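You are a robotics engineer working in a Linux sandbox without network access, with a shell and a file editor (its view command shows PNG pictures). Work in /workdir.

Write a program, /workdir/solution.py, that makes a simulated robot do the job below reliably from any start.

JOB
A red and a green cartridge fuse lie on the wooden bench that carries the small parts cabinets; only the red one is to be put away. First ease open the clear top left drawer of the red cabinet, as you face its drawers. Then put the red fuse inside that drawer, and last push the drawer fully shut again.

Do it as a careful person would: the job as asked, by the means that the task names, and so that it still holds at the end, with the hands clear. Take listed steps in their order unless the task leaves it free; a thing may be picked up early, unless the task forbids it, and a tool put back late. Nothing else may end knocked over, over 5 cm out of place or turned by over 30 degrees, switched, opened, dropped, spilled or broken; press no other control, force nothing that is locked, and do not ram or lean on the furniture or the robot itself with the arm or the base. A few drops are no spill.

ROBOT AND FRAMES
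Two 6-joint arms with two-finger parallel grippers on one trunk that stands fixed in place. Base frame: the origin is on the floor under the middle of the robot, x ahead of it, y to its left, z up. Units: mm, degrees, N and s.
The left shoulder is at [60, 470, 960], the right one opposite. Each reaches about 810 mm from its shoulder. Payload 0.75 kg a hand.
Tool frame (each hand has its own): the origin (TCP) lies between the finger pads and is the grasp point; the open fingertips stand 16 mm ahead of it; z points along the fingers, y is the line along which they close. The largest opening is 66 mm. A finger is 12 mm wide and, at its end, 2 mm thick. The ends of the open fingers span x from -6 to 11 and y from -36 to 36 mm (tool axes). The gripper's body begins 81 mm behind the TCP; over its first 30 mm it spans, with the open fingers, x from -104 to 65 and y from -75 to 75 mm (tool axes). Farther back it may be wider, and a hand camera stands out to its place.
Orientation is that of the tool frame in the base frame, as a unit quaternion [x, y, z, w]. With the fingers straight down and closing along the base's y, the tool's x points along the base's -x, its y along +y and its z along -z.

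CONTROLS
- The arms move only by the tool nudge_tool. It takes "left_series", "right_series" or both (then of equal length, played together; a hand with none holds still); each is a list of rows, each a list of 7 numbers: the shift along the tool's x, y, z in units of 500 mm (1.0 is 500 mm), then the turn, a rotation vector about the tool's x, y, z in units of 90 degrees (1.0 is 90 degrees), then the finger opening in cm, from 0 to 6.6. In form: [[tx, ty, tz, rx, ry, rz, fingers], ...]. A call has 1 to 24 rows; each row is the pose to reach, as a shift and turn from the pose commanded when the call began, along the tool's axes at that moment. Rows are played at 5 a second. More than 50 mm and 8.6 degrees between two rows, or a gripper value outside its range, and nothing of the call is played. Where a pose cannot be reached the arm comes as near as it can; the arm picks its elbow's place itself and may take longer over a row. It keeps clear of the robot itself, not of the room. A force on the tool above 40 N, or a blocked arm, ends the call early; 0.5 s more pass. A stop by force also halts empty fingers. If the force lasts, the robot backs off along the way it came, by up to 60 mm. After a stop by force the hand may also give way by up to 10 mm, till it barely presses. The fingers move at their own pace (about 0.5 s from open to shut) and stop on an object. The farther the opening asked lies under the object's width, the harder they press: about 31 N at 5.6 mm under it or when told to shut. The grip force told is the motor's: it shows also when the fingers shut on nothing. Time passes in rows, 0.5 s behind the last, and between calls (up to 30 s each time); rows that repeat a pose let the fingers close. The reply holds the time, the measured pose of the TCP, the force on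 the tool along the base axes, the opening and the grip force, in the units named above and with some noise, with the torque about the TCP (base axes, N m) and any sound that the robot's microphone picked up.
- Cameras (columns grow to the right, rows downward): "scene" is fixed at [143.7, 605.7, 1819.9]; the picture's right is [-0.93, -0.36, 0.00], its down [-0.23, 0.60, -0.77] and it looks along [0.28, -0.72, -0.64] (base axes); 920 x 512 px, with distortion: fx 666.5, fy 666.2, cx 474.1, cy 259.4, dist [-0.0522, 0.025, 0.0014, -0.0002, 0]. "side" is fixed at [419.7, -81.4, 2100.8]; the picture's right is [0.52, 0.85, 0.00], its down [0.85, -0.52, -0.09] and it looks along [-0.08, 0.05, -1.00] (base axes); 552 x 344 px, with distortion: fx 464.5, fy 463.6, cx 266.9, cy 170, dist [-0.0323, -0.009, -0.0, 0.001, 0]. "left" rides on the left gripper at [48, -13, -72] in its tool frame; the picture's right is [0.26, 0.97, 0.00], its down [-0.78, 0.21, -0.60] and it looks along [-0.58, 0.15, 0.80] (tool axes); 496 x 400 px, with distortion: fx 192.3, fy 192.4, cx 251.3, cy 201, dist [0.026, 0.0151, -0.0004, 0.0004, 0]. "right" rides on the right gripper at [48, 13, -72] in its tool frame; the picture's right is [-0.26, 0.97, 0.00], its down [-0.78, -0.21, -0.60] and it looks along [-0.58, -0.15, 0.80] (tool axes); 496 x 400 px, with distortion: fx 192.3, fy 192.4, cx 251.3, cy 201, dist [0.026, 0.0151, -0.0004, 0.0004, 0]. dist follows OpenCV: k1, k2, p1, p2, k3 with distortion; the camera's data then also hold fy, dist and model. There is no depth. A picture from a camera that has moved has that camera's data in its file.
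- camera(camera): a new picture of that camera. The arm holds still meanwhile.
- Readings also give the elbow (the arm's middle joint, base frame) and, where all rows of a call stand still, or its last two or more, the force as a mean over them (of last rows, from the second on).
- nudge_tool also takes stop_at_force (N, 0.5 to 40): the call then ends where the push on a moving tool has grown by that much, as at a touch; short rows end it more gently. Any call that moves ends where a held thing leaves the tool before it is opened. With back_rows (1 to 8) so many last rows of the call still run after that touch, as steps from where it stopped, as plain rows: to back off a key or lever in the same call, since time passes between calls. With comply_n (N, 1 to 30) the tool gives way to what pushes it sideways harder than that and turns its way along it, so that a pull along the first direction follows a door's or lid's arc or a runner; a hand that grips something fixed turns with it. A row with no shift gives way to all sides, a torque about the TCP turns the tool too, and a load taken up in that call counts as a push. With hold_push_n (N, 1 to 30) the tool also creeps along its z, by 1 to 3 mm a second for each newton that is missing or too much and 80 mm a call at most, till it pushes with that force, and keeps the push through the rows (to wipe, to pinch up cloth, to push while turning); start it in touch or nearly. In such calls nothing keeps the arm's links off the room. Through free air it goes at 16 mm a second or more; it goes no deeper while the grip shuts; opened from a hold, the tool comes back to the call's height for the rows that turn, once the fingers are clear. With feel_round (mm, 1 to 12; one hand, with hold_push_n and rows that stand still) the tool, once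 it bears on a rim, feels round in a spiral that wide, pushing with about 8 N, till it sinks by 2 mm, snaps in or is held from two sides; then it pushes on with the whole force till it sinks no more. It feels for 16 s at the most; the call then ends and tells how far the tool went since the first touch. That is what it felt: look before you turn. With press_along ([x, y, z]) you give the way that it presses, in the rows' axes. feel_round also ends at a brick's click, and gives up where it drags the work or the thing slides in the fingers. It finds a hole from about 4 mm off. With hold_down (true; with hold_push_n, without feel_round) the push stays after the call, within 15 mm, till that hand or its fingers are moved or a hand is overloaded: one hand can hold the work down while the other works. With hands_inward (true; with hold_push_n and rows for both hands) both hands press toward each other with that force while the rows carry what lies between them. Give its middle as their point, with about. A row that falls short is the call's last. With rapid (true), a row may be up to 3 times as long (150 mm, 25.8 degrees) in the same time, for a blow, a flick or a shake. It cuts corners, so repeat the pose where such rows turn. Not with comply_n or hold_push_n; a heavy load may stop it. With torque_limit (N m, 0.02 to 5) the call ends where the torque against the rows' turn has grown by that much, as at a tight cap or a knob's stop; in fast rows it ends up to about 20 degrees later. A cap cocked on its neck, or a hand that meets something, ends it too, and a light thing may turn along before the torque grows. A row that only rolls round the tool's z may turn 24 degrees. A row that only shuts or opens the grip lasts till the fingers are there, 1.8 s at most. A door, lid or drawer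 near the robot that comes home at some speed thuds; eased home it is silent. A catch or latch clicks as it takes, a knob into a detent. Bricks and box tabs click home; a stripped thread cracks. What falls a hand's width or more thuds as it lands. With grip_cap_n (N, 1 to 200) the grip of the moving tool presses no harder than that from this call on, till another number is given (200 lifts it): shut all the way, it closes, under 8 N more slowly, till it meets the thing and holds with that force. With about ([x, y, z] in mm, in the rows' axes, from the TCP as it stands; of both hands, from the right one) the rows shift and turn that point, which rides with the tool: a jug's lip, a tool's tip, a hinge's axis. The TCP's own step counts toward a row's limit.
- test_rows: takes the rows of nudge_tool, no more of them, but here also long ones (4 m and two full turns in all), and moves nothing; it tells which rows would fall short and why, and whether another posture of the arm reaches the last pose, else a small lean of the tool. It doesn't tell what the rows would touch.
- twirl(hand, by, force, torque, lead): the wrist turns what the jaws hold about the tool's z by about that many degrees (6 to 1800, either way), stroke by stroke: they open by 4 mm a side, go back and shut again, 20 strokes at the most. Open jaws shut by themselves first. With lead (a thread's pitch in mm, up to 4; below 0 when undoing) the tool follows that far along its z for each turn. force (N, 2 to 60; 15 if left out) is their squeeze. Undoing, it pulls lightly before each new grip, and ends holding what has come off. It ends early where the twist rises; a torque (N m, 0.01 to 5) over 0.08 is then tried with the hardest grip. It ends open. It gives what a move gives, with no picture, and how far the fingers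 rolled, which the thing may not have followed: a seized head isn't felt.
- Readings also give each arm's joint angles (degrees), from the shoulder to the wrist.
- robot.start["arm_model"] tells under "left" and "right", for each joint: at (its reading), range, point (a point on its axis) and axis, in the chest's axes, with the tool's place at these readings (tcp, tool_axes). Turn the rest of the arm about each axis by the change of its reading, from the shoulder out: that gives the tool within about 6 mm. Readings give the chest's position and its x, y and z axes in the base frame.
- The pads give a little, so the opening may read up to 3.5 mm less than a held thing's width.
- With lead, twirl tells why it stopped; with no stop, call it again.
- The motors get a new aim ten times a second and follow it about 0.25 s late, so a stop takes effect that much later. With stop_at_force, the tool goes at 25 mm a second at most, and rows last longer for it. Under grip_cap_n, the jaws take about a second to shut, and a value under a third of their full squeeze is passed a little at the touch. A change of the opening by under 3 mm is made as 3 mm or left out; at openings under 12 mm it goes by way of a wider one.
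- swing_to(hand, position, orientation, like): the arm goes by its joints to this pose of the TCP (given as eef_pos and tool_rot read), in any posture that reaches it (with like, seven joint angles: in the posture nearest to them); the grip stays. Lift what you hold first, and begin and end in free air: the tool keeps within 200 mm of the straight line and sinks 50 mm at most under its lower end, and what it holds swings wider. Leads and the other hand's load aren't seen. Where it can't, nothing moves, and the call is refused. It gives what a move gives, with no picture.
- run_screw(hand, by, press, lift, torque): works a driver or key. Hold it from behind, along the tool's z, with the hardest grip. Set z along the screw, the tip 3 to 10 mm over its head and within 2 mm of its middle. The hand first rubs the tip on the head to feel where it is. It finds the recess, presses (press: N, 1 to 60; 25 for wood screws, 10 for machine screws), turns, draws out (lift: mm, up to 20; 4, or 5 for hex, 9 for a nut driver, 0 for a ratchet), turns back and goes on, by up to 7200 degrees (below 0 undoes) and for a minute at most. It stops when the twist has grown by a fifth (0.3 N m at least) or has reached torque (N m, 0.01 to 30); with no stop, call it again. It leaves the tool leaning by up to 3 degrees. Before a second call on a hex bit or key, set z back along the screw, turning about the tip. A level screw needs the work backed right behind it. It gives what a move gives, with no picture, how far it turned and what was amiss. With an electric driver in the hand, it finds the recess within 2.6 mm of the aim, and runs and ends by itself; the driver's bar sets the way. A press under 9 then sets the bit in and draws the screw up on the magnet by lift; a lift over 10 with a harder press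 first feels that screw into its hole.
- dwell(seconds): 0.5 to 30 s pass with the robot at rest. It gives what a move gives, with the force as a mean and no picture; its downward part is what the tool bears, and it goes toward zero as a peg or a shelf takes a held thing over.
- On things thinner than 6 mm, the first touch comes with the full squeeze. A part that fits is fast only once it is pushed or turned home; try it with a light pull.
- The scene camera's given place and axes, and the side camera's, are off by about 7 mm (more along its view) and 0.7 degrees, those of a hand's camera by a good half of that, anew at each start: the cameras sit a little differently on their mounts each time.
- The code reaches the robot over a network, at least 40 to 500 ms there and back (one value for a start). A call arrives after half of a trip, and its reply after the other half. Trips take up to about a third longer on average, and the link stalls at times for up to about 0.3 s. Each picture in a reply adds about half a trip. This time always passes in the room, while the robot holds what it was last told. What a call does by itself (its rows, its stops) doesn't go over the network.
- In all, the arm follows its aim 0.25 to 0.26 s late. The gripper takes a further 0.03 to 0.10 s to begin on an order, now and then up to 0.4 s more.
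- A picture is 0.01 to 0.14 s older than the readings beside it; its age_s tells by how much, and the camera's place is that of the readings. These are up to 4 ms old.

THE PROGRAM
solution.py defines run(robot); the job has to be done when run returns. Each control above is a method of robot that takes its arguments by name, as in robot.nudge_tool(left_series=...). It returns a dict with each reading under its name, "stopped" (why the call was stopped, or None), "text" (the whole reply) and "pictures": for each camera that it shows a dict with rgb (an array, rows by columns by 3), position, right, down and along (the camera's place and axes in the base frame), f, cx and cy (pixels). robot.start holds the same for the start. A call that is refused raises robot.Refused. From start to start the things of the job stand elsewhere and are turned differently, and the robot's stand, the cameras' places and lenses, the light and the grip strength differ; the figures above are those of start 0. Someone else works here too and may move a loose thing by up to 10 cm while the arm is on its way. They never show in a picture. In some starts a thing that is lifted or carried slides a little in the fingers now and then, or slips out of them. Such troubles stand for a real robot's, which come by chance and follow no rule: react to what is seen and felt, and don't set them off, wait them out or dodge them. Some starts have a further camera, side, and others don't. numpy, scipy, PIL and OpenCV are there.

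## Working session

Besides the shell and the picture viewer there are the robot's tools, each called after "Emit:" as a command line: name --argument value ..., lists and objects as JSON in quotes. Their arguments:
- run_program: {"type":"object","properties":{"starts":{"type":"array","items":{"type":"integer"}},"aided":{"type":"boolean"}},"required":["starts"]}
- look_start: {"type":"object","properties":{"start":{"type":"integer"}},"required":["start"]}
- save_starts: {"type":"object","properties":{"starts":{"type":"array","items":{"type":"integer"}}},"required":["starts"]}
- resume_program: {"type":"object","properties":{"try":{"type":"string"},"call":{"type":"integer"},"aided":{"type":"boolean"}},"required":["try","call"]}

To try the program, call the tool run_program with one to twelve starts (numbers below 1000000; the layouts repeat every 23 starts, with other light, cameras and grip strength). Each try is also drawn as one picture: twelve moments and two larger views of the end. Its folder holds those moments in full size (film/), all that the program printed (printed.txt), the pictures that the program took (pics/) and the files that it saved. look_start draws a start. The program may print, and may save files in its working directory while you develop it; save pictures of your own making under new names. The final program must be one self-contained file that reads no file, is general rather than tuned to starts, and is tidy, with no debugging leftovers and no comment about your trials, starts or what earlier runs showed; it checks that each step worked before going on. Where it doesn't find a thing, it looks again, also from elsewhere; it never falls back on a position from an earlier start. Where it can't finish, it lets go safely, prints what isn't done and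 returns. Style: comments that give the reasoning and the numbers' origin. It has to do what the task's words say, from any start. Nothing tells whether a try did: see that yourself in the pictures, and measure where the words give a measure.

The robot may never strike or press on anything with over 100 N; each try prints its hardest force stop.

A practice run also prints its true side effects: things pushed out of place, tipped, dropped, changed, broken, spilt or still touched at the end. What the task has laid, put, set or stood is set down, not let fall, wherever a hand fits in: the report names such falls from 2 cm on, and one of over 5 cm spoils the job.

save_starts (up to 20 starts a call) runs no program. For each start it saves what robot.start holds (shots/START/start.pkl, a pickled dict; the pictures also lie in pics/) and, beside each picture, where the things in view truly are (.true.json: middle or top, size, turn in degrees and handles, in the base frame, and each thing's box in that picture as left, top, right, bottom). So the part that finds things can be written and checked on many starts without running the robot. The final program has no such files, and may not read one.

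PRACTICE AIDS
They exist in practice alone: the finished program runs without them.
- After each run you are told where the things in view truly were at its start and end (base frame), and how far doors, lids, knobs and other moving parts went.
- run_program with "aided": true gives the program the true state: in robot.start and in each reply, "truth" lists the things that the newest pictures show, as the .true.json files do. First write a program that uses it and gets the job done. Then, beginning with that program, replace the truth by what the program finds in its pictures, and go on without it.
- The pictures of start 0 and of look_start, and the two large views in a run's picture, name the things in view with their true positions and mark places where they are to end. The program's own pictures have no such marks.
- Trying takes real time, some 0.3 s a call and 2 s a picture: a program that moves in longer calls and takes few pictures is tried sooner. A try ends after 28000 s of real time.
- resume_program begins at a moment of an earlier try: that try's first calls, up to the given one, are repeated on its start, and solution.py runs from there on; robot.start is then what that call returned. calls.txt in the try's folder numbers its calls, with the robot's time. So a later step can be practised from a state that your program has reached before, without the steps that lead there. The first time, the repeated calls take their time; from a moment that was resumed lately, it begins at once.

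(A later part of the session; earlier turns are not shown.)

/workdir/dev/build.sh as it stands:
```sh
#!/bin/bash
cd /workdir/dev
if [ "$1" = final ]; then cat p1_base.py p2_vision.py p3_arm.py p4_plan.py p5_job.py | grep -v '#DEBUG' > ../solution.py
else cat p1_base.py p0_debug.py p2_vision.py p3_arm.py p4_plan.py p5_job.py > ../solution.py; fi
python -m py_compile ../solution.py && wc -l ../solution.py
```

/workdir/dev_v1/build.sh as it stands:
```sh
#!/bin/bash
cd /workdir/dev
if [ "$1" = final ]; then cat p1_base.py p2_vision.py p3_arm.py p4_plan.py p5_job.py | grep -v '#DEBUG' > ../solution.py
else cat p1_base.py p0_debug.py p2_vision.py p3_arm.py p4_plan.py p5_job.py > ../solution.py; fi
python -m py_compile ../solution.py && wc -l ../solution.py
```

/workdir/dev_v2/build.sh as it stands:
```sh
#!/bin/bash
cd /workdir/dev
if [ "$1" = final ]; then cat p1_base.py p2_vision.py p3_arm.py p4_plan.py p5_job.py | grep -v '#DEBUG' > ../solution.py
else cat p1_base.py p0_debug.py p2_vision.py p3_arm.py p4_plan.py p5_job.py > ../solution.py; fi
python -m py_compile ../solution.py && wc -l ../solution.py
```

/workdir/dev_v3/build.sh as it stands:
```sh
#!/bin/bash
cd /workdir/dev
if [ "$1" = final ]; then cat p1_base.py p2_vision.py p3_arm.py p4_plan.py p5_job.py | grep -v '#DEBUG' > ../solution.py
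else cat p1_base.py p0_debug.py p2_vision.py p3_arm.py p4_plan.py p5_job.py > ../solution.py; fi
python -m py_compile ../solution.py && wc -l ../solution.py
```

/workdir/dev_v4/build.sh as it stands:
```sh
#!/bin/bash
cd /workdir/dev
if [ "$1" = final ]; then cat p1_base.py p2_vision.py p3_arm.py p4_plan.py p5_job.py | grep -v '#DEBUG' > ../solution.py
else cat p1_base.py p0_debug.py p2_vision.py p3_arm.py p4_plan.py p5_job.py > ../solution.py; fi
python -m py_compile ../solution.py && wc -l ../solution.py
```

```bash
cd /workdir/dev && ./build.sh final && cd .. && awk 'length>100{print FILENAME": "FNR}' solution.py; grep -n "DEBUG\|say(\|debug\|pickle\|open(\|LAST\|FITS\|trim" solution.py; python -m pyflakes solution.py 2>&1 | head; sed -n '/^# -* *.*pictures\|^class View/,/^# -* obstacles/p' solution.py | head -340
```

```text
1563 ../solution.py
python3.13: No module named pyflakes
# The furniture, measured in pictures that were rectified on the grid of drawers.
PITCH_Y, PITCH_Z = 97.0, 73.0           # from one drawer to the next
CELL_Y, CELL_TOP, CELL_BOTTOM = 45.0, 28.0, -37.0   # a drawer's opening in the frame
CABINET_LOW = np.array([0.0, -344.0, -263.0])       # the red cabinet's corners
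CABINET_HIGH = np.array([158.0, 53.0, 37.0])
YELLOW_Y = 450.0                        # the yellow twin is bolted down this far left
BENCH_Z, BENCH_FRONT, BENCH_RIGHT, BENCH_LEFT = -263.0, -190.0, -395.0, 557.0
BENCH_HEIGHT = 860.0                    # of its top over the floor
DRAWER_FRONT = -3.0                     # a shut drawer stands proud of the frame
TAB_DEPTH, TAB_HALF = 17.0, 29.0        # its pull tab, a level plate 2.6 thick
DRAWER_HALF, DRAWER_WALL = 44.0, 2.5
DRAWER_FLOOR, DRAWER_RIM, DRAWER_TRAVEL = -32.0, 27.0, 125.0
FUSE_HALF, FUSE_RADIUS = 38.0, 10.0     # over the brass caps
BODY_HALF, BODY_RADIUS = 26.7, 8.5      # the coloured part between them

# The hand (tool frame), measured in side views. Each row is a section of a finger:
# z, least x, greatest x, and its thickness outward from half the opening.
FINGER = np.array([[16, -2, 8, 1.5], [0, -7.5, 12, 8], [-20, -14, 20, 16],
                   [-40, -20, 34, 24], [-50, -21, 34, 26], [-78, -17, 27, 26]])
TIP = np.array([3.0, 0.0, 16.0])        # midway between the fingertips
WIDE_OPEN = 66.0


class Trouble(Exception):
    """A step that could not be done."""


# ---------------------------------------------------------------- small tools

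def unit(v):
    v = np.asarray(v, float)
    return v / np.maximum(np.linalg.norm(v, axis=-1, keepdims=True), 1e-9)


def turn(axis, angle):
    """Rotation matrices about x, y or z (axis 0, 1, 2) for an array of angles."""
    angle = np.asarray(angle, float)
    i, j = (axis + 1) % 3, (axis + 2) % 3
    m = np.zeros(angle.shape + (3, 3))
    m[..., axis, axis] = 1
    m[..., i, i] = m[..., j, j] = np.cos(angle)
    m[..., j, i] = np.sin(angle)
    m[..., i, j] = -np.sin(angle)
    return m


def flip(m):
    return np.swapaxes(m, -1, -2)


def apply(m, v):
    return (m @ np.asarray(v, float)[..., None])[..., 0]


def rotvec(m):
    return Rotation.from_matrix(m).as_rotvec()


def lack(value, wanted):
    """By how much a value falls short."""
    return np.maximum(wanted - value, 0)


def lattice(*sides):
    """All points of a regular grid; each side is (first, last, count)."""
    grids = np.meshgrid(*[np.linspace(*side) for side in sides])
    return np.stack(grids, -1).reshape(-1, len(sides))


def search(score, start, spread, rounds, keep=20):
    """Maximise score(candidates, scale) by sampling ever closer round the best ones.

    spread holds standard deviations, or is a Cholesky factor; rounds lists
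    (number of samples, share of the spread). Returns the best and its score.
    """
    best = np.atleast_2d(np.asarray(start, float))
    spread = np.asarray(spread, float)
    spread = np.diag(spread) if spread.ndim == 1 else spread
    for count, scale in rounds:
        steps = scale * RNG.normal(size=(count, best.shape[1])) @ spread.T
        tried = np.r_[best, best[RNG.integers(len(best), size=count)] + steps]
        values = np.concatenate([score(part, scale) for part in
                                 np.array_split(tried, 1 + len(tried) // 1000)])
        best = tried[np.argsort(-values)[:keep]]
    return best[0], float(values.max())


# ---------------------------------------------------------------- kinematics

class Linkage:
    """An arm as waist, shoulder, elbow and a roll-pitch-roll wrist, in closed form.

    Poses are measured from the shoulder, along the base's axes. With all angles zero
    the arm lies stretched along x. Only the posture with the elbow up and the wrist
    pitched down is used, so that no path crosses the wrist's singularity.
    """
    TOOL = np.array([[0, 0, 1], [0, 1, 0], [-1, 0, 0]], float)

    def __init__(self, start, name):
        model = start["arm_model"][name]
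        real = [0, 1, 3, 4, 5, 6]       # the third of the seven joints is rigid
        chest = np.array(start["chest axes"], float).T
        points = np.array(model["point"])[real] @ chest.T
        axes = np.array(model["axis"])[real] @ chest.T
        tcp = chest @ model["tcp"]
        self.shoulder = points[1] + start["chest position"]
        self.upper, self.fore, self.hand = np.linalg.norm(
            [points[2] - points[1], points[4] - points[2], tcp - points[4]], axis=1)
        tool = chest @ np.array(model["tool_axes"]).T
        q = self.inverse(tcp - points[1], tool)[0]
        side = turn(2, q[0])[:, 1]
        own = np.array([[0, 0, 1], side, side, points[4] - points[2], side, tool[:, 2]])
        sign = np.sign((own * axes).sum(1))[:, None]
        room = (np.array(model["range"]) - np.array(model["at"])[:, None])[real] * DEG
        self.low, self.high = np.sort(q[:, None] + sign * room, axis=1).T
        self.low[2], self.low[4] = 0.0, 5 * DEG

    def forward(self, q):
        """TCP, tool axes, elbow and wrist for joint angles (..., 6)."""
        waist = turn(2, q[..., 0])
        fore = waist @ turn(1, q[..., 1] + q[..., 2])
        elbow = self.upper * (waist @ turn(1, q[..., 1]))[..., 0]
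        wrist = elbow + self.fore * fore[..., 0]
        axes = fore @ turn(0, q[..., 3]) @ turn(1, q[..., 4]) @ turn(0, q[..., 5]) @ self.TOOL
        return wrist + self.hand * axes[..., 2], axes, elbow, wrist

    def inverse(self, tcp, axes):
        """Joint angles, and how much farther the wrist could reach (below 0: too far)."""
        wrist = tcp - self.hand * axes[..., 2]
        far = np.linalg.norm(wrist, axis=-1)
        a, b = self.upper, self.fore
        bend = np.arccos(np.clip((far ** 2 - a * a - b * b) / (2 * a * b), -1, 1))
        waist = np.arctan2(wrist[..., 1], wrist[..., 0])
        lift = -np.arcsin(wrist[..., 2] / far) - np.arctan2(b * np.sin(bend), a + b * np.cos(bend))
        m = flip(turn(2, waist) @ turn(1, lift + bend)) @ axes @ self.TOOL.T
        q = np.stack([waist, lift, bend, np.arctan2(m[..., 1, 0], -m[..., 2, 0]),
                      np.arccos(np.clip(m[..., 0, 0], -1, 1)),
                      np.arctan2(m[..., 0, 1], m[..., 0, 2])], -1)
        return q, a + b - far

    def slack(self, q):
        """The least distance of any joint but the elbow from its limits."""
        return np.delete(np.minimum(q - self.low, self.high - q), 2, axis=-1).min(-1)


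# ---------------------------------------------------------------- obstacles
class View:
    """A picture, its lens, and its camera's pose (place, axes) in some frame."""

    def __init__(self, picture):
        self.rgb = np.asarray(picture["rgb"])[..., :3].astype(np.float32)
        self.place = np.array(picture["position"], float)
        self.axes = Rotation.from_matrix(np.column_stack(
            [picture["right"], picture["down"], picture["along"]])).as_matrix()
        self.focus = (picture["f"], picture.get("fy", picture["f"]))
        self.centre = (picture["cx"], picture["cy"])
        self.dist = np.array(picture.get("dist", np.zeros(5)), float)
        r, g, b = np.moveaxis(cv2.GaussianBlur(self.rgb, (0, 0), 0.6), -1, 0)
        top = np.maximum(np.maximum(r, g), b) + 25      # 25 keeps dark noise colourless
        # Wood, brass and yellow have more green than blue, which counts against red.
        self.red = (r - g - np.maximum(g - b, 0)) / top
        self.green = (g - np.maximum(r, b)) / top
        self.yellow = (np.minimum(r, g) - b) / top
        self.warm = (r - b) / top                       # both cabinets' paint

    def pixels(self, local):
        """Pixels of points in the camera's own axes, and which are in the picture."""
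        depth = np.maximum(local[..., 2], 1)
        x, y = local[..., 0] / depth, local[..., 1] / depth
        rr = np.minimum(x * x + y * y, 3.5)     # just beyond a hand picture's corners
        k1, k2, p1, p2, k3 = self.dist
        radial = 1 + rr * (k1 + rr * (k2 + rr * k3))
        u = self.centre[0] + self.focus[0] * (x * radial + 2 * p1 * x * y + p2 * (rr + 2 * x * x))
        v = self.centre[1] + self.focus[1] * (y * radial + 2 * p2 * x * y + p1 * (rr + 2 * y * y))
        rows, columns = self.red.shape
        seen = (depth > 10) & (rr < 3.5) & (u > 1) & (u < columns - 2) & (v > 1) & (v < rows - 2)
        return np.stack([u, v], -1), seen

    def project(self, points, place=None, axes=None):
        if place is None:
            place, axes = self.place, self.axes
        return self.pixels((points - place[..., None, :]) @ axes)

    def sample(self, image, points, place=None, axes=None):
        """An image's values at the points (0 outside it), and which points are in it."""
        uv, seen = self.project(points, place, axes)
        at = np.where(seen[..., None], uv + 0.5, 0).astype(int)
        return image[at[..., 1], at[..., 0]] * seen, seen


def smooth_at(image, uv):
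    return map_coordinates(image, [uv[..., 1], uv[..., 0]], order=1, mode="nearest")


def step(value, low, high):
    return np.clip((value - low) / (high - low), 0, 1)


def sight_lines(block, place, points):
    """Whether the sight lines from place through the points meet a box, and where:
    0 is at the place and 1 at the point."""
    ray = points - place[..., None, :]
    ray = np.where(np.abs(ray) < 1e-6, 1e-6, ray)
    a, b = ((corner - place)[..., None, :] / ray for corner in block)
    enter, leave = np.minimum(a, b).max(-1), np.maximum(a, b).min(-1)
    return (enter < leave) & (leave > 0), enter


def cell_outlines(shift):
    """Points on the outlines of a cabinet's 16 openings, and the normals into the frame."""
    outline = [((0, y, z), (0, 0, n)) for y in np.linspace(-36, 36, 5)
               for z, n in ((CELL_TOP, 1), (CELL_BOTTOM, -1))]
    outline += [((0, n * CELL_Y, z), (0, n, 0)) for n in (1, -1)
                for z in np.linspace(CELL_BOTTOM + 9, CELL_TOP - 9, 4)]
    points, normals = np.array(outline, float).swapaxes(0, 1)
    cells = np.array([(0, shift - PITCH_Y * j, -PITCH_Z * i) for i in range(4) for j in range(4)])
    return (cells[:, None] + points).reshape(-1, 3), np.tile(normals, (16, 1))


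RED_OUTLINES = cell_outlines(0.0)
BOTH_OUTLINES = tuple(map(np.vstack, zip(RED_OUTLINES, cell_outlines(YELLOW_Y))))


def cabinet_score(view, place, axes):
    """How well the red cabinet's shape fits a picture, for many poses of the camera."""
    low, high = CABINET_LOW, CABINET_HIGH
    red = step(view.red, 0.2, 0.4)
    near_red = cv2.dilate(red, np.ones((3, 3), np.uint8))
    across, deep = (low[1] + 8, high[1] - 8, 9), (8, high[0] - 8, 4)
    tall = (low[2] + 8, high[2] - 8, 5)
    points, normals = (a[::7] for a in RED_OUTLINES)
    # Top, sides and bars (7 mm wide) are red where they face the camera; drawers are not.
    faces = [(red, lattice(deep, across, (high[2], high[2], 1)), place[:, 2] > high[2]),
             (red, lattice(deep, (high[1], high[1], 1), tall), place[:, 1] > high[1]),
             (red, lattice(deep, (low[1], low[1], 1), tall), place[:, 1] < low[1]),
             (near_red, points + 3.5 * normals, place[:, 0] < 0),
             (-red, points - 22 * normals, place[:, 0] < 0)]
    total = sum(view.sample(image, spots, place, axes)[0].sum(-1) * facing
                for image, spots, facing in faces)
    # Points 12 mm outside the box's edges must not be red, unless the box is in line.
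    shell = lattice(*[(a - 12, b + 12, n) for a, b, n in zip(low, high, (4, 7, 5))])
    shell = shell[((shell < low) | (shell > high)).sum(1) > 1]
    in_line = sight_lines((low, high), place, shell)[0]
    return total - 1.5 * (view.sample(red, shell, place, axes)[0] * ~in_line).sum(-1)


def fit_grid(view, pose_of, mean, cov):
    """Fit the drawers' openings in a picture.

    pose_of maps states to the camera's (place, axes) in the bench frame; mean and cov
    say what is known of the state. Returns the new mean and cov and the number of
    edge points that fit, or None where too little of the grid is seen.
    """
    root = np.linalg.cholesky(cov)
    points, normals = BOTH_OUTLINES
    near = view.project(points, *pose_of(mean))[1]
    if near.sum() < 30:
        return None
    # Coarse: the bars lie on paint and the drawers beside them don't. Paint is warmer
    # than its surroundings, which also tells it from the evenly warm wood.
    coolest_near = cv2.erode(view.warm, np.ones((9, 9), np.uint8))
    paint = (view.warm > 0.38) & (view.warm - coolest_near > 0.25)
    away = cv2.distanceTransform((~paint).astype(np.uint8), cv2.DIST_L2, 3)
    some = np.flatnonzero(near)[::max(1, int(near.sum()) // 90)]
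    bars, cells = points[some] + 3.5 * normals[some], points[some] - 20 * normals[some]

    def score(states, scale):
        closeness = np.exp(-away / (2.5 + 5 * scale))
        pose = pose_of(states)
        bar, bar_seen = view.sample(closeness, bars, *pose)
        cell, cell_seen = view.sample(closeness, cells, *pose)
        unlikely = (np.linalg.solve(root, (states - mean).T) ** 2).sum(0)
        return ((bar - cell) * (bar_seen & cell_seen)).sum(1) - 0.2 * unlikely

    state = search(score, mean, root, ((4000, 1.0), (2000, 0.3), (1500, 0.12)), keep=40)[0]

    # Fine: find the step from drawer to paint across each outline, and fit to those.
    for reach in (5.0, 3.5, 2.5):
        pose = pose_of(state)
        uv, seen = view.project(points, *pose)
        along = view.project(points + np.cross(normals, [1, 0, 0]), *pose)[0] - uv
        outward = view.project(points + normals, *pose)[0] - uv
        across = unit(along[:, ::-1] * [1, -1])
        per_mm = (across * outward).sum(1)
        across *= np.sign(per_mm)[:, None]
        offsets = np.arange(-reach - 1, reach + 1.01, 0.25)
        profile = smooth_at(view.warm, uv[:, None] + across[:, None] * offsets[:, None])
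        rise = profile[:, 8:] - profile[:, :-8]
        peak, each = rise.argmax(1), np.arange(len(uv))
        # Where the 7 mm bars are under 2 px wide, their two edges melt into one.
        good = (seen & (np.abs(per_mm) > 0.28) & (peak > 0) & (peak < rise.shape[1] - 1)
                & (rise[each, peak] > 0.15) & (profile[each, peak + 8] > 0.33))
        if good.sum() < 25:
            return None
        found = (uv + across * offsets[peak + 4, None])[good]
        spots, across = points[good], across[good]

        def misfit(z):
            off = ((view.project(spots, *pose_of(mean + root @ z))[0] - found) * across).sum(1)
            # Cauchy loss; neighbouring points err alike, so each counts as 1 px of noise.
            return np.r_[np.sign(off) * 0.7 * np.sqrt(np.log1p((off / 0.7) ** 2)), z]

        fit = least_squares(misfit, np.linalg.solve(root, state - mean), method="lm")
        state = mean + root @ fit.x
    # A loss of 0.75 is 1 px; 25 points are the outlines of about one and a half drawers.
    fitting = int((np.abs(fit.fun[:len(spots)]) < 0.75).sum())
    if fitting < max(25, 0.6 * len(spots)):
        return None
    return state, root @ np.linalg.inv(fit.jac.T @ fit.jac) @ root.T, fitting


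def finger_outline(opening):
    """Points on the fingertips' outline as the hand's camera sees it, and its directions."""
    # Each edge: its ends in the tool frame with the fingers shut, and a number of points.
    edges = [((8, 0.3, 16), (-2, 0, 16), 5), ((-2, 0, 16), (-12.3, 2.9, -14), 12),
             ((8, 1.8, 16), (12.1, 10, -4), 10)]
    points, directions = [], []
    for side in (1, -1):
        for a, b, count in edges:
            a, b = ((np.array(end) + [0, opening / 2, 0]) * [1, side, 1] for end in (a, b))
            points += [a + (b - a) * (k + 0.5) / count for k in range(count)]
            directions += [unit(b - a)] * count
    return np.array(points), np.array(directions)


def fit_mount(shots, place, axes):
    """The hand camera's true place in the tool frame, from the dark fingertips' outline.

    shots lists (view, opening); place and axes are the given mount. The given place is
    off by about 4 mm; the error of the axes (0.4 degrees) is under 1 mm at the tips.
    """
    prepared = []
    for view, opening in shots:
        points, directions = finger_outline(opening)
        uv = view.project(points, place, axes)[0]
        across = unit((view.project(points + directions, place, axes)[0] - uv)[:, ::-1] * [1, -1])
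        middles = np.repeat([half.mean(0) for half in np.split(uv, 2)], len(uv) // 2, axis=0)
        across *= np.sign(((uv - middles) * across).sum(1))[:, None]
        light = np.log(cv2.GaussianBlur(view.rgb.max(2), (0, 0), 1.0) + 20)
        prepared.append((view, points, across, light))
```

```bash
cp /workdir/solution.py /workdir/final_v2.py; rm -rf /workdir/dev_v5; cp -r /workdir/dev /workdir/dev_v5; md5sum /workdir/solution.py
```

```text
0ecd413f3d6979c394198aea209da23d  /workdir/solution.py
```

Emit:
run_program --starts '[3024,3025,3026,3027,3028,3029,3030,3031,3032,3033,3034,3035]'

```text
start 3024: the program ran to its end; ended at 285 s after 101 calls; force stops 0; side effects: none; picture: runs/027_start3024/film.png
truly, at the start (base frame, mm): top left connector cabinet drawer middle [563.0, -55.0, 1108.0], slid to 0.0 (shut 0.0, open 125.0); cartridge fuse middle [324.0, 169.0, 870.0], turned -54.0 degrees; top left terminal cabinet drawer middle [563.0, 395.0, 1108.0], slid to 0.0 (shut 0.0, open 125.0); wire nut middle [551.0, -363.0, 1103.0], turned 2.0 degrees; top right connector cabinet drawer middle [563.0, -346.0, 1108.0], slid to 0.0 (shut 0.0, open 125.0); wire nut middle [547.0, -363.0, 1030.0], turned -4.0 degrees; second left terminal cabinet drawer middle [563.0, 395.0, 1035.0], slid to 0.0 (shut 0.0, open 125.0); second right connector cabinet drawer middle [563.0, -346.0, 1035.0], slid to 0.0 (shut 0.0, open 125.0); top second terminal cabinet drawer middle [563.0, 298.0, 1108.0], slid to 0.0 (shut 0.0, open 125.0); cartridge fuse middle [390.0, 340.0, 870.0], turned -180.0 degrees; third left terminal cabinet drawer middle [563.0, 395.0, 962.0], slid to 0.0 (shut 0.0, open 125.0); second second terminal cabinet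 drawer middle [563.0, 298.0, 1035.0], slid to 0.0 (shut 0.0, open 125.0); top third connector cabinet drawer middle [563.0, -249.0, 1108.0], slid to 0.0 (shut 0.0, open 125.0); third right connector cabinet drawer middle [563.0, -346.0, 962.0], slid to 0.0 (shut 0.0, open 125.0); second third connector cabinet drawer middle [563.0, -249.0, 1035.0], slid to 0.0 (shut 0.0, open 125.0); wire nut middle [550.0, -232.0, 1030.0], turned 2.0 degrees
truly, at the end (base frame, mm): top left connector cabinet drawer middle [563.0, -55.0, 1108.0], slid to -0.0 (shut 0.0, open 125.0); cartridge fuse middle [584.0, -65.0, 1101.0], turned -173.0 degrees; top left terminal cabinet drawer middle [563.0, 395.0, 1108.0], slid to 0.0 (shut 0.0, open 125.0); top right connector cabinet drawer middle [563.0, -346.0, 1108.0], slid to 0.0 (shut 0.0, open 125.0); second left terminal cabinet drawer middle [563.0, 395.0, 1035.0], slid to 0.0 (shut 0.0, open 125.0); second right connector cabinet drawer middle [563.0, -346.0, 1035.0], slid to 0.0 (shut 0.0, open 125.0); top second terminal cabinet drawer middle [563.0, 298.0, 1108.0], slid to 0.0 (shut 0.0, open 125.0); cartridge fuse middle [390.0, 340.0, 870.0], turned -180.0 degrees; third left terminal cabinet drawer middle [563.0, 395.0, 962.0], slid to 0.0 (shut 0.0, open 125.0); second second terminal cabinet drawer middle [563.0, 298.0, 1035.0], slid to 0.0 (shut 0.0, open 125.0); top third connector cabinet drawer middle [563.0, -249.0, 1108.0], slid to 0.0 (shut 0.0, open 125.0); third right connector cabinet drawer middle [563.0, -346.0, 962.0], slid to 0.0 (shut 0.0, open 125.0); second third connector cabinet drawer middle [563.0, -249.0, 1035.0], slid to 0.0 (shut 0.0, open 125.0); third second terminal cabinet drawer middle [563.0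, 298.0, 962.0], slid to 0.0 (shut 0.0, open 125.0); top third terminal cabinet drawer middle [563.0, 201.0, 1108.0], slid to 0.0 (shut 0.0, open 125.0); bottom left terminal cabinet drawer middle [563.0, 395.0, 889.0], slid to 0.0 (shut 0.0, open 125.0)
truly, parts that move: top left connector cabinet drawer slides from 0 (shut) to 125 (open) mm: 0 at the start, 0 to 119.8 on the way, -0 at the end; top left terminal cabinet drawer slides from 0 (shut) to 125 (open) mm: 0 at the start, 0 to 0 on the way, 0 at the end; top right connector cabinet drawer slides from 0 (shut) to 125 (open) mm: 0 at the start, 0 to 0 on the way, 0 at the end; second left terminal cabinet drawer slides from 0 (shut) to 125 (open) mm: 0 at the start, 0 to 0 on the way, 0 at the end; second right connector cabinet drawer slides from 0 (shut) to 125 (open) mm: 0 at the start, 0 to 0 on the way, 0 at the end; top second terminal cabinet drawer slides from 0 (shut) to 125 (open) mm: 0 at the start, 0 to 0 on the way, 0 at the end; third left terminal cabinet drawer slides from 0 (shut) to 125 (open) mm: 0 at the start, 0 to 0 on the way, 0 at the end; second second terminal cabinet drawer slides from 0 (shut) to 125 (open) mm: 0 at the start, 0 to 0 on the way, 0 at the end

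start 3025: the program ran to its end; ended at 139 s after 60 calls; force stops 0; side effects: none; picture: runs/027_start3025/film.png
truly, at the start (base frame, mm): top left connector cabinet drawer middle [563.0, -5.0, 1108.0], slid to 0.0 (shut 0.0, open 125.0); cartridge fuse middle [414.0, 36.0, 870.0], turned 11.0 degrees; top left terminal cabinet drawer middle [563.0, 445.0, 1108.0], slid to 0.0 (shut 0.0, open 125.0); second left terminal cabinet drawer middle [563.0, 445.0, 1035.0], slid to 0.0 (shut 0.0, open 125.0); top second terminal cabinet drawer middle [563.0, 348.0, 1108.0], slid to 0.0 (shut 0.0, open 125.0); wire nut middle [545.0, 366.0, 1030.0], turned 5.0 degrees; second second terminal cabinet drawer middle [563.0, 348.0, 1035.0], slid to 0.0 (shut 0.0, open 125.0); top right connector cabinet drawer middle [563.0, -296.0, 1108.0], slid to 0.0 (shut 0.0, open 125.0); wire nut middle [562.0, 331.0, 1030.0], turned -2.0 degrees; third left terminal cabinet drawer middle [563.0, 445.0, 962.0], slid to 0.0 (shut 0.0, open 125.0); second right connector cabinet drawer middle [563.0, -296.0, 1035.0], slid to 0.0 (shut 0.0, open 125.0); top third terminal cabinet drawer middle [563.0, 251.0, 1108.0], slid to 0.0 (shut 0.0, open 125.0); third second terminal cabinet drawer middle [563.0, 348.0, 962.0], slid to 0.0 (shut 0.0, open 125.0); second third terminal cabinet drawer middle [563.0, 251.0, 1035.0], slid to 0.0 (shut 0.0, open 125.0); third right connector cabinet drawer middle [563.0, -296.0, 962.0], slid to 0.0 (shut 0.0, open 125.0); bottom left terminal cabinet drawer middle [563.0, 445.0, 889.0], slid to 0.0 (shut 0.0, open 125.0)
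truly, at the end (base frame, mm): top left connector cabinet drawer middle [563.0, -5.0, 1108.0], slid to -0.0 (shut 0.0, open 125.0); cartridge fuse middle [561.0, 0.0, 1101.0], turned 17.0 degrees; top left terminal cabinet drawer middle [563.0, 445.0, 1108.0], slid to 0.0 (shut 0.0, open 125.0); second left terminal cabinet drawer middle [563.0, 445.0, 1035.0], slid to 0.0 (shut 0.0, open 125.0); top second terminal cabinet drawer middle [563.0, 348.0, 1108.0], slid to 0.0 (shut 0.0, open 125.0); wire nut middle [545.0, 366.0, 1030.0], turned 5.0 degrees; second second terminal cabinet drawer middle [563.0, 348.0, 1035.0], slid to 0.0 (shut 0.0, open 125.0); top right connector cabinet drawer middle [563.0, -296.0, 1108.0], slid to 0.0 (shut 0.0, open 125.0); wire nut middle [562.0, 331.0, 1030.0], turned -2.0 degrees; third left terminal cabinet drawer middle [563.0, 445.0, 962.0], slid to 0.0 (shut 0.0, open 125.0); second right connector cabinet drawer middle [563.0, -296.0, 1035.0], slid to 0.0 (shut 0.0, open 125.0); top third terminal cabinet drawer middle [563.0, 251.0, 1108.0], slid to 0.0 (shut 0.0, open 125.0); third second terminal cabinet drawer middle [563.0, 348.0, 962.0], slid to 0.0 (shut 0.0, open 125.0); second third terminal cabinet drawer middle [563.0, 251.0, 1035.0], slid to 0.0 (shut 0.0, open 125.0); third right connector cabinet drawer middle [563.0, -296.0, 962.0], slid to 0.0 (shut 0.0, open 125.0); bottom left terminal cabinet drawer middle [563.0, 445.0, 889.0], slid to 0.0 (shut 0.0, open 125.0)
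truly, parts that move: top left connector cabinet drawer slides from 0 (shut) to 125 (open) mm: 0 at the start, 0 to 121.1 on the way, -0 at the end; top left terminal cabinet drawer slides from 0 (shut) to 125 (open) mm: 0 at the start, 0 to 0 on the way, 0 at the end; second left terminal cabinet drawer slides from 0 (shut) to 125 (open) mm: 0 at the start, 0 to 0 on the way, 0 at the end; top second terminal cabinet drawer slides from 0 (shut) to 125 (open) mm: 0 at the start, 0 to 0 on the way, 0 at the end; second second terminal cabinet drawer slides from 0 (shut) to 125 (open) mm: 0 at the start, 0 to 0 on the way, 0 at the end; top right connector cabinet drawer slides from 0 (shut) to 125 (open) mm: 0 at the start, 0 to 0 on the way, 0 at the end; third left terminal cabinet drawer slides from 0 (shut) to 125 (open) mm: 0 at the start, 0 to 0 on the way, 0 at the end; second right connector cabinet drawer slides from 0 (shut) to 125 (open) mm: 0 at the start, 0 to 0 on the way, 0 at the end

start 3026: the program ran to its end; ended at 256 s after 102 calls; force stops 0; side effects: none; picture: runs/027_start3026/film.png
truly, at the start (base frame, mm): top left connector cabinet drawer middle [563.0, -5.0, 1108.0], slid to 0.0 (shut 0.0, open 125.0); cartridge fuse middle [402.0, 162.0, 870.0], turned 170.0 degrees; top left terminal cabinet drawer middle [563.0, 445.0, 1108.0], slid to 0.0 (shut 0.0, open 125.0); second left terminal cabinet drawer middle [563.0, 445.0, 1035.0], slid to 0.0 (shut 0.0, open 125.0); top second terminal cabinet drawer middle [563.0, 348.0, 1108.0], slid to 0.0 (shut 0.0, open 125.0); wire nut middle [545.0, 366.0, 1030.0], turned 5.0 degrees; cartridge fuse middle [390.0, 404.0, 870.0], turned -180.0 degrees; second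 second terminal cabinet drawer middle [563.0, 348.0, 1035.0], slid to 0.0 (shut 0.0, open 125.0); top right connector cabinet drawer middle [563.0, -296.0, 1108.0], slid to 0.0 (shut 0.0, open 125.0); third left terminal cabinet drawer middle [563.0, 445.0, 962.0], slid to 0.0 (shut 0.0, open 125.0); second right connector cabinet drawer middle [563.0, -296.0, 1035.0], slid to 0.0 (shut 0.0, open 125.0); top third terminal cabinet drawer middle [563.0, 251.0, 1108.0], slid to 0.0 (shut 0.0, open 125.0); third second terminal cabinet drawer middle [563.0, 348.0, 962.0], slid to 0.0 (shut 0.0, open 125.0); second third terminal cabinet drawer middle [563.0, 251.0, 1035.0], slid to 0.0 (shut 0.0, open 125.0); wire nut middle [551.0, 234.0, 1030.0], turned -1.0 degrees; third right connector cabinet drawer middle [563.0, -296.0, 962.0], slid to 0.0 (shut 0.0, open 125.0)
truly, at the end (base frame, mm): top left connector cabinet drawer middle [563.0, -5.0, 1108.0], slid to -0.0 (shut 0.0, open 125.0); cartridge fuse middle [551.0, 3.0, 1101.0], turned -163.0 degrees; top left terminal cabinet drawer middle [563.0, 445.0, 1108.0], slid to 0.0 (shut 0.0, open 125.0); second left terminal cabinet drawer middle [563.0, 445.0, 1035.0], slid to 0.0 (shut 0.0, open 125.0); top second terminal cabinet drawer middle [563.0, 348.0, 1108.0], slid to 0.0 (shut 0.0, open 125.0); cartridge fuse middle [390.0, 404.0, 870.0], turned -180.0 degrees; second second terminal cabinet drawer middle [563.0, 348.0, 1035.0], slid to 0.0 (shut 0.0, open 125.0); top right connector cabinet drawer middle [563.0, -296.0, 1108.0], slid to 0.0 (shut 0.0, open 125.0); third left terminal cabinet drawer middle [563.0, 445.0, 962.0], slid to 0.0 (shut 0.0, open 125.0); second right connector cabinet drawer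 middle [563.0, -296.0, 1035.0], slid to 0.0 (shut 0.0, open 125.0); top third terminal cabinet drawer middle [563.0, 251.0, 1108.0], slid to 0.0 (shut 0.0, open 125.0); third second terminal cabinet drawer middle [563.0, 348.0, 962.0], slid to 0.0 (shut 0.0, open 125.0); second third terminal cabinet drawer middle [563.0, 251.0, 1035.0], slid to 0.0 (shut 0.0, open 125.0); third right connector cabinet drawer middle [563.0, -296.0, 962.0], slid to 0.0 (shut 0.0, open 125.0); bottom left terminal cabinet drawer middle [563.0, 445.0, 889.0], slid to 0.0 (shut 0.0, open 125.0); top third connector cabinet drawer middle [563.0, -199.0, 1108.0], slid to 0.0 (shut 0.0, open 125.0)
truly, parts that move: top left connector cabinet drawer slides from 0 (shut) to 125 (open) mm: 0 at the start, 0 to 121.1 on the way, -0 at the end; top left terminal cabinet drawer slides from 0 (shut) to 125 (open) mm: 0 at the start, 0 to 0 on the way, 0 at the end; second left terminal cabinet drawer slides from 0 (shut) to 125 (open) mm: 0 at the start, 0 to 0 on the way, 0 at the end; top second terminal cabinet drawer slides from 0 (shut) to 125 (open) mm: 0 at the start, 0 to 0 on the way, 0 at the end; second second terminal cabinet drawer slides from 0 (shut) to 125 (open) mm: 0 at the start, 0 to 0 on the way, 0 at the end; top right connector cabinet drawer slides from 0 (shut) to 125 (open) mm: 0 at the start, 0 to 0 on the way, 0 at the end; third left terminal cabinet drawer slides from 0 (shut) to 125 (open) mm: 0 at the start, 0 to 0 on the way, 0 at the end; second right connector cabinet drawer slides from 0 (shut) to 125 (open) mm: 0 at the start, 0 to 0 on the way, 0 at the end

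start 3027: the program ran to its end; ended at 292 s after 122 calls; force stops 0; side effects: none; picture: runs/027_start3027/film.png
truly, at the start (base frame, mm): top left connector cabinet drawer middle [613.0, 45.0, 1108.0], slid to 0.0 (shut 0.0, open 125.0); cartridge fuse middle [481.0, -12.0, 870.0], turned -73.0 degrees; top left terminal cabinet drawer middle [613.0, 495.0, 1108.0], slid to 0.0 (shut 0.0, open 125.0); top second terminal cabinet drawer middle [613.0, 399.0, 1108.0], slid to 0.0 (shut 0.0, open 125.0); wire nut middle [595.0, 416.0, 1030.0], turned 5.0 degrees; second left terminal cabinet drawer middle [613.0, 495.0, 1035.0], slid to 0.0 (shut 0.0, open 125.0); second second terminal cabinet drawer middle [613.0, 399.0, 1035.0], slid to 0.0 (shut 0.0, open 125.0); wire nut middle [612.0, 381.0, 1030.0], turned -2.0 degrees; top third terminal cabinet drawer middle [613.0, 301.0, 1108.0], slid to 0.0 (shut 0.0, open 125.0); third left terminal cabinet drawer middle [613.0, 495.0, 962.0], slid to 0.0 (shut 0.0, open 125.0); wire nut middle [601.0, 381.0, 957.0], turned 1.0 degrees; third second terminal cabinet drawer middle [613.0, 399.0, 962.0], slid to 0.0 (shut 0.0, open 125.0); second third terminal cabinet drawer middle [613.0, 301.0, 1035.0], slid to 0.0 (shut 0.0, open 125.0); wire nut middle [612.0, 416.0, 957.0], turned 4.0 degrees; top right connector cabinet drawer middle [613.0, -245.0, 1108.0], slid to 0.0 (shut 0.0, open 125.0); second right connector cabinet drawer middle [613.0, -245.0, 1035.0], slid to 0.0 (shut 0.0, open 125.0)
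truly, at the end (base frame, mm): top left connector cabinet drawer middle [613.0, 45.0, 1108.0], slid to -0.0 (shut 0.0, open 125.0); cartridge fuse middle [609.0, 41.0, 1101.0], turned -8.0 degrees; top left connector cabinet drawer inside top [615.0, 45.0, 1091.0], turned -90.0 degrees; top left terminal cabinet drawer middle [613.0, 495.0, 1108.0], slid to 0.0 (shut 0.0, open 125.0); top second terminal cabinet drawer middle [613.0, 399.0, 1108.0], slid to 0.0 (shut 0.0, open 125.0); second left terminal cabinet drawer middle [613.0, 495.0, 1035.0], slid to 0.0 (shut 0.0, open 125.0); second second terminal cabinet drawer middle [613.0, 399.0, 1035.0], slid to 0.0 (shut 0.0, open 125.0); top third terminal cabinet drawer middle [613.0, 301.0, 1108.0], slid to 0.0 (shut 0.0, open 125.0); third left terminal cabinet drawer middle [613.0, 495.0, 962.0], slid to 0.0 (shut 0.0, open 125.0); second third terminal cabinet drawer middle [613.0, 301.0, 1035.0], slid to 0.0 (shut 0.0, open 125.0); third second terminal cabinet drawer middle [613.0, 399.0, 962.0], slid to 0.0 (shut 0.0, open 125.0); top right connector cabinet drawer middle [613.0, -245.0, 1108.0], slid to 0.0 (shut 0.0, open 125.0); second right connector cabinet drawer middle [613.0, -245.0, 1035.0], slid to 0.0 (shut 0.0, open 125.0); third third terminal cabinet drawer middle [613.0, 301.0, 962.0], slid to 0.0 (shut 0.0, open 125.0); top right terminal cabinet drawer middle [613.0, 205.0, 1108.0], slid to 0.0 (shut 0.0, open 125.0); bottom left terminal cabinet drawer middle [613.0, 495.0, 889.0], slid to 0.0 (shut 0.0, open 125.0)
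truly, parts that move: top left connector cabinet drawer slides from 0 (shut) to 125 (open) mm: 0 at the start, 0 to 124.2 on the way, -0 at the end; top left terminal cabinet drawer slides from 0 (shut) to 125 (open) mm: 0 at the start, 0 to 0 on the way, 0 at the end; top second terminal cabinet drawer slides from 0 (shut) to 125 (open) mm: 0 at the start, 0 to 0 on the way, 0 at the end; second left terminal cabinet drawer slides from 0 (shut) to 125 (open) mm: 0 at the start, 0 to 0 on the way, 0 at the end; second second terminal cabinet drawer slides from 0 (shut) to 125 (open) mm: 0 at the start, 0 to 0 on the way, 0 at the end; top third terminal cabinet drawer slides from 0 (shut) to 125 (open) mm: 0 at the start, 0 to 0 on the way, 0 at the end; third left terminal cabinet drawer slides from 0 (shut) to 125 (open) mm: 0 at the start, 0 to 0 on the way, 0 at the end; third second terminal cabinet drawer slides from 0 (shut) to 125 (open) mm: 0 at the start, 0 to 0 on the way, 0 at the end

start 3028: the program ran to its end; ended at 188 s after 68 calls; force stops 0; side effects: none; picture: runs/027_start3028/film.png
truly, at the start (base frame, mm): top left connector cabinet drawer middle [613.0, -55.0, 1108.0], slid to 0.0 (shut 0.0, open 125.0); cartridge fuse middle [396.0, -28.0, 870.0], turned 72.0 degrees; wire nut middle [601.0, -363.0, 1103.0], turned 2.0 degrees; top left terminal cabinet drawer middle [613.0, 395.0, 1108.0], slid to 0.0 (shut 0.0, open 125.0); wire nut middle [603.0, -328.0, 1103.0], turned 3.0 degrees; top right connector cabinet drawer middle [613.0, -346.0, 1108.0], slid to 0.0 (shut 0.0, open 125.0); wire nut middle [597.0, -363.0, 1030.0], turned -4.0 degrees; second left terminal cabinet drawer middle [613.0,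 395.0, 1035.0], slid to 0.0 (shut 0.0, open 125.0); second right connector cabinet drawer middle [613.0, -346.0, 1035.0], slid to 0.0 (shut 0.0, open 125.0); top second terminal cabinet drawer middle [613.0, 298.0, 1108.0], slid to 0.0 (shut 0.0, open 125.0); wire nut middle [610.0, -329.0, 1030.0], turned -5.0 degrees; third left terminal cabinet drawer middle [613.0, 395.0, 962.0], slid to 0.0 (shut 0.0, open 125.0); second second terminal cabinet drawer middle [613.0, 298.0, 1035.0], slid to 0.0 (shut 0.0, open 125.0); top third connector cabinet drawer middle [613.0, -249.0, 1108.0], slid to 0.0 (shut 0.0, open 125.0); third right connector cabinet drawer middle [613.0, -346.0, 962.0], slid to 0.0 (shut 0.0, open 125.0); second third connector cabinet drawer middle [613.0, -249.0, 1035.0], slid to 0.0 (shut 0.0, open 125.0)
truly, at the end (base frame, mm): top left connector cabinet drawer middle [613.0, -55.0, 1108.0], slid to -0.0 (shut 0.0, open 125.0); cartridge fuse middle [605.0, -48.0, 1101.0], turned 7.0 degrees; top left terminal cabinet drawer middle [613.0, 395.0, 1108.0], slid to 0.0 (shut 0.0, open 125.0); top right connector cabinet drawer middle [613.0, -346.0, 1108.0], slid to 0.0 (shut 0.0, open 125.0); second left terminal cabinet drawer middle [613.0, 395.0, 1035.0], slid to 0.0 (shut 0.0, open 125.0); second right connector cabinet drawer middle [613.0, -346.0, 1035.0], slid to 0.0 (shut 0.0, open 125.0); top second terminal cabinet drawer middle [613.0, 298.0, 1108.0], slid to 0.0 (shut 0.0, open 125.0); third left terminal cabinet drawer middle [613.0, 395.0, 962.0], slid to 0.0 (shut 0.0, open 125.0); second second terminal cabinet drawer middle [613.0, 298.0, 1035.0], slid to 0.0 (shut 0.0, open 125.0); top third connector cabinet drawer middle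 [613.0, -249.0, 1108.0], slid to 0.0 (shut 0.0, open 125.0); third right connector cabinet drawer middle [613.0, -346.0, 962.0], slid to 0.0 (shut 0.0, open 125.0); second third connector cabinet drawer middle [613.0, -249.0, 1035.0], slid to 0.0 (shut 0.0, open 125.0); third second terminal cabinet drawer middle [613.0, 298.0, 962.0], slid to 0.0 (shut 0.0, open 125.0); top third terminal cabinet drawer middle [613.0, 201.0, 1108.0], slid to 0.0 (shut 0.0, open 125.0); bottom left terminal cabinet drawer middle [613.0, 395.0, 889.0], slid to 0.0 (shut 0.0, open 125.0); cartridge fuse middle [440.0, 184.0, 870.0], turned -180.0 degrees
truly, parts that move: top left connector cabinet drawer slides from 0 (shut) to 125 (open) mm: 0 at the start, 0 to 122.1 on the way, -0 at the end; top left terminal cabinet drawer slides from 0 (shut) to 125 (open) mm: 0 at the start, 0 to 0 on the way, 0 at the end; top right connector cabinet drawer slides from 0 (shut) to 125 (open) mm: 0 at the start, 0 to 0 on the way, 0 at the end; second left terminal cabinet drawer slides from 0 (shut) to 125 (open) mm: 0 at the start, 0 to 0 on the way, 0 at the end; second right connector cabinet drawer slides from 0 (shut) to 125 (open) mm: 0 at the start, 0 to 0 on the way, 0 at the end; top second terminal cabinet drawer slides from 0 (shut) to 125 (open) mm: 0 at the start, 0 to 0 on the way, 0 at the end; third left terminal cabinet drawer slides from 0 (shut) to 125 (open) mm: 0 at the start, 0 to 0 on the way, 0 at the end; second second terminal cabinet drawer slides from 0 (shut) to 125 (open) mm: 0 at the start, 0 to 0 on the way, 0 at the end

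start 3029: the program ran to its end; ended at 174 s after 66 calls; force stops 0; side effects: none; picture: runs/027_start3029/film.png
truly, at the start (base frame, mm): top left connector cabinet drawer middle [613.0, -105.0, 1108.0], slid to 0.0 (shut 0.0, open 125.0); cartridge fuse middle [440.0, -76.0, 870.0], turned 41.0 degrees; wire nut middle [601.0, -413.0, 1103.0], turned 2.0 degrees; wire nut middle [603.0, -378.0, 1103.0], turned 3.0 degrees; top right connector cabinet drawer middle [613.0, -396.0, 1108.0], slid to 0.0 (shut 0.0, open 125.0); wire nut middle [597.0, -413.0, 1030.0], turned -4.0 degrees; top left terminal cabinet drawer middle [613.0, 345.0, 1108.0], slid to 0.0 (shut 0.0, open 125.0); second right connector cabinet drawer middle [613.0, -396.0, 1035.0], slid to 0.0 (shut 0.0, open 125.0); wire nut middle [610.0, -379.0, 1030.0], turned -5.0 degrees; second left terminal cabinet drawer middle [613.0, 345.0, 1035.0], slid to 0.0 (shut 0.0, open 125.0); top third connector cabinet drawer middle [613.0, -299.0, 1108.0], slid to 0.0 (shut 0.0, open 125.0); third right connector cabinet drawer middle [613.0, -396.0, 962.0], slid to 0.0 (shut 0.0, open 125.0); second third connector cabinet drawer middle [613.0, -299.0, 1035.0], slid to 0.0 (shut 0.0, open 125.0); top second terminal cabinet drawer middle [613.0, 249.0, 1108.0], slid to 0.0 (shut 0.0, open 125.0); third left terminal cabinet drawer middle [613.0, 345.0, 962.0], slid to 0.0 (shut 0.0, open 125.0); second second terminal cabinet drawer middle [613.0, 249.0, 1035.0], slid to 0.0 (shut 0.0, open 125.0)
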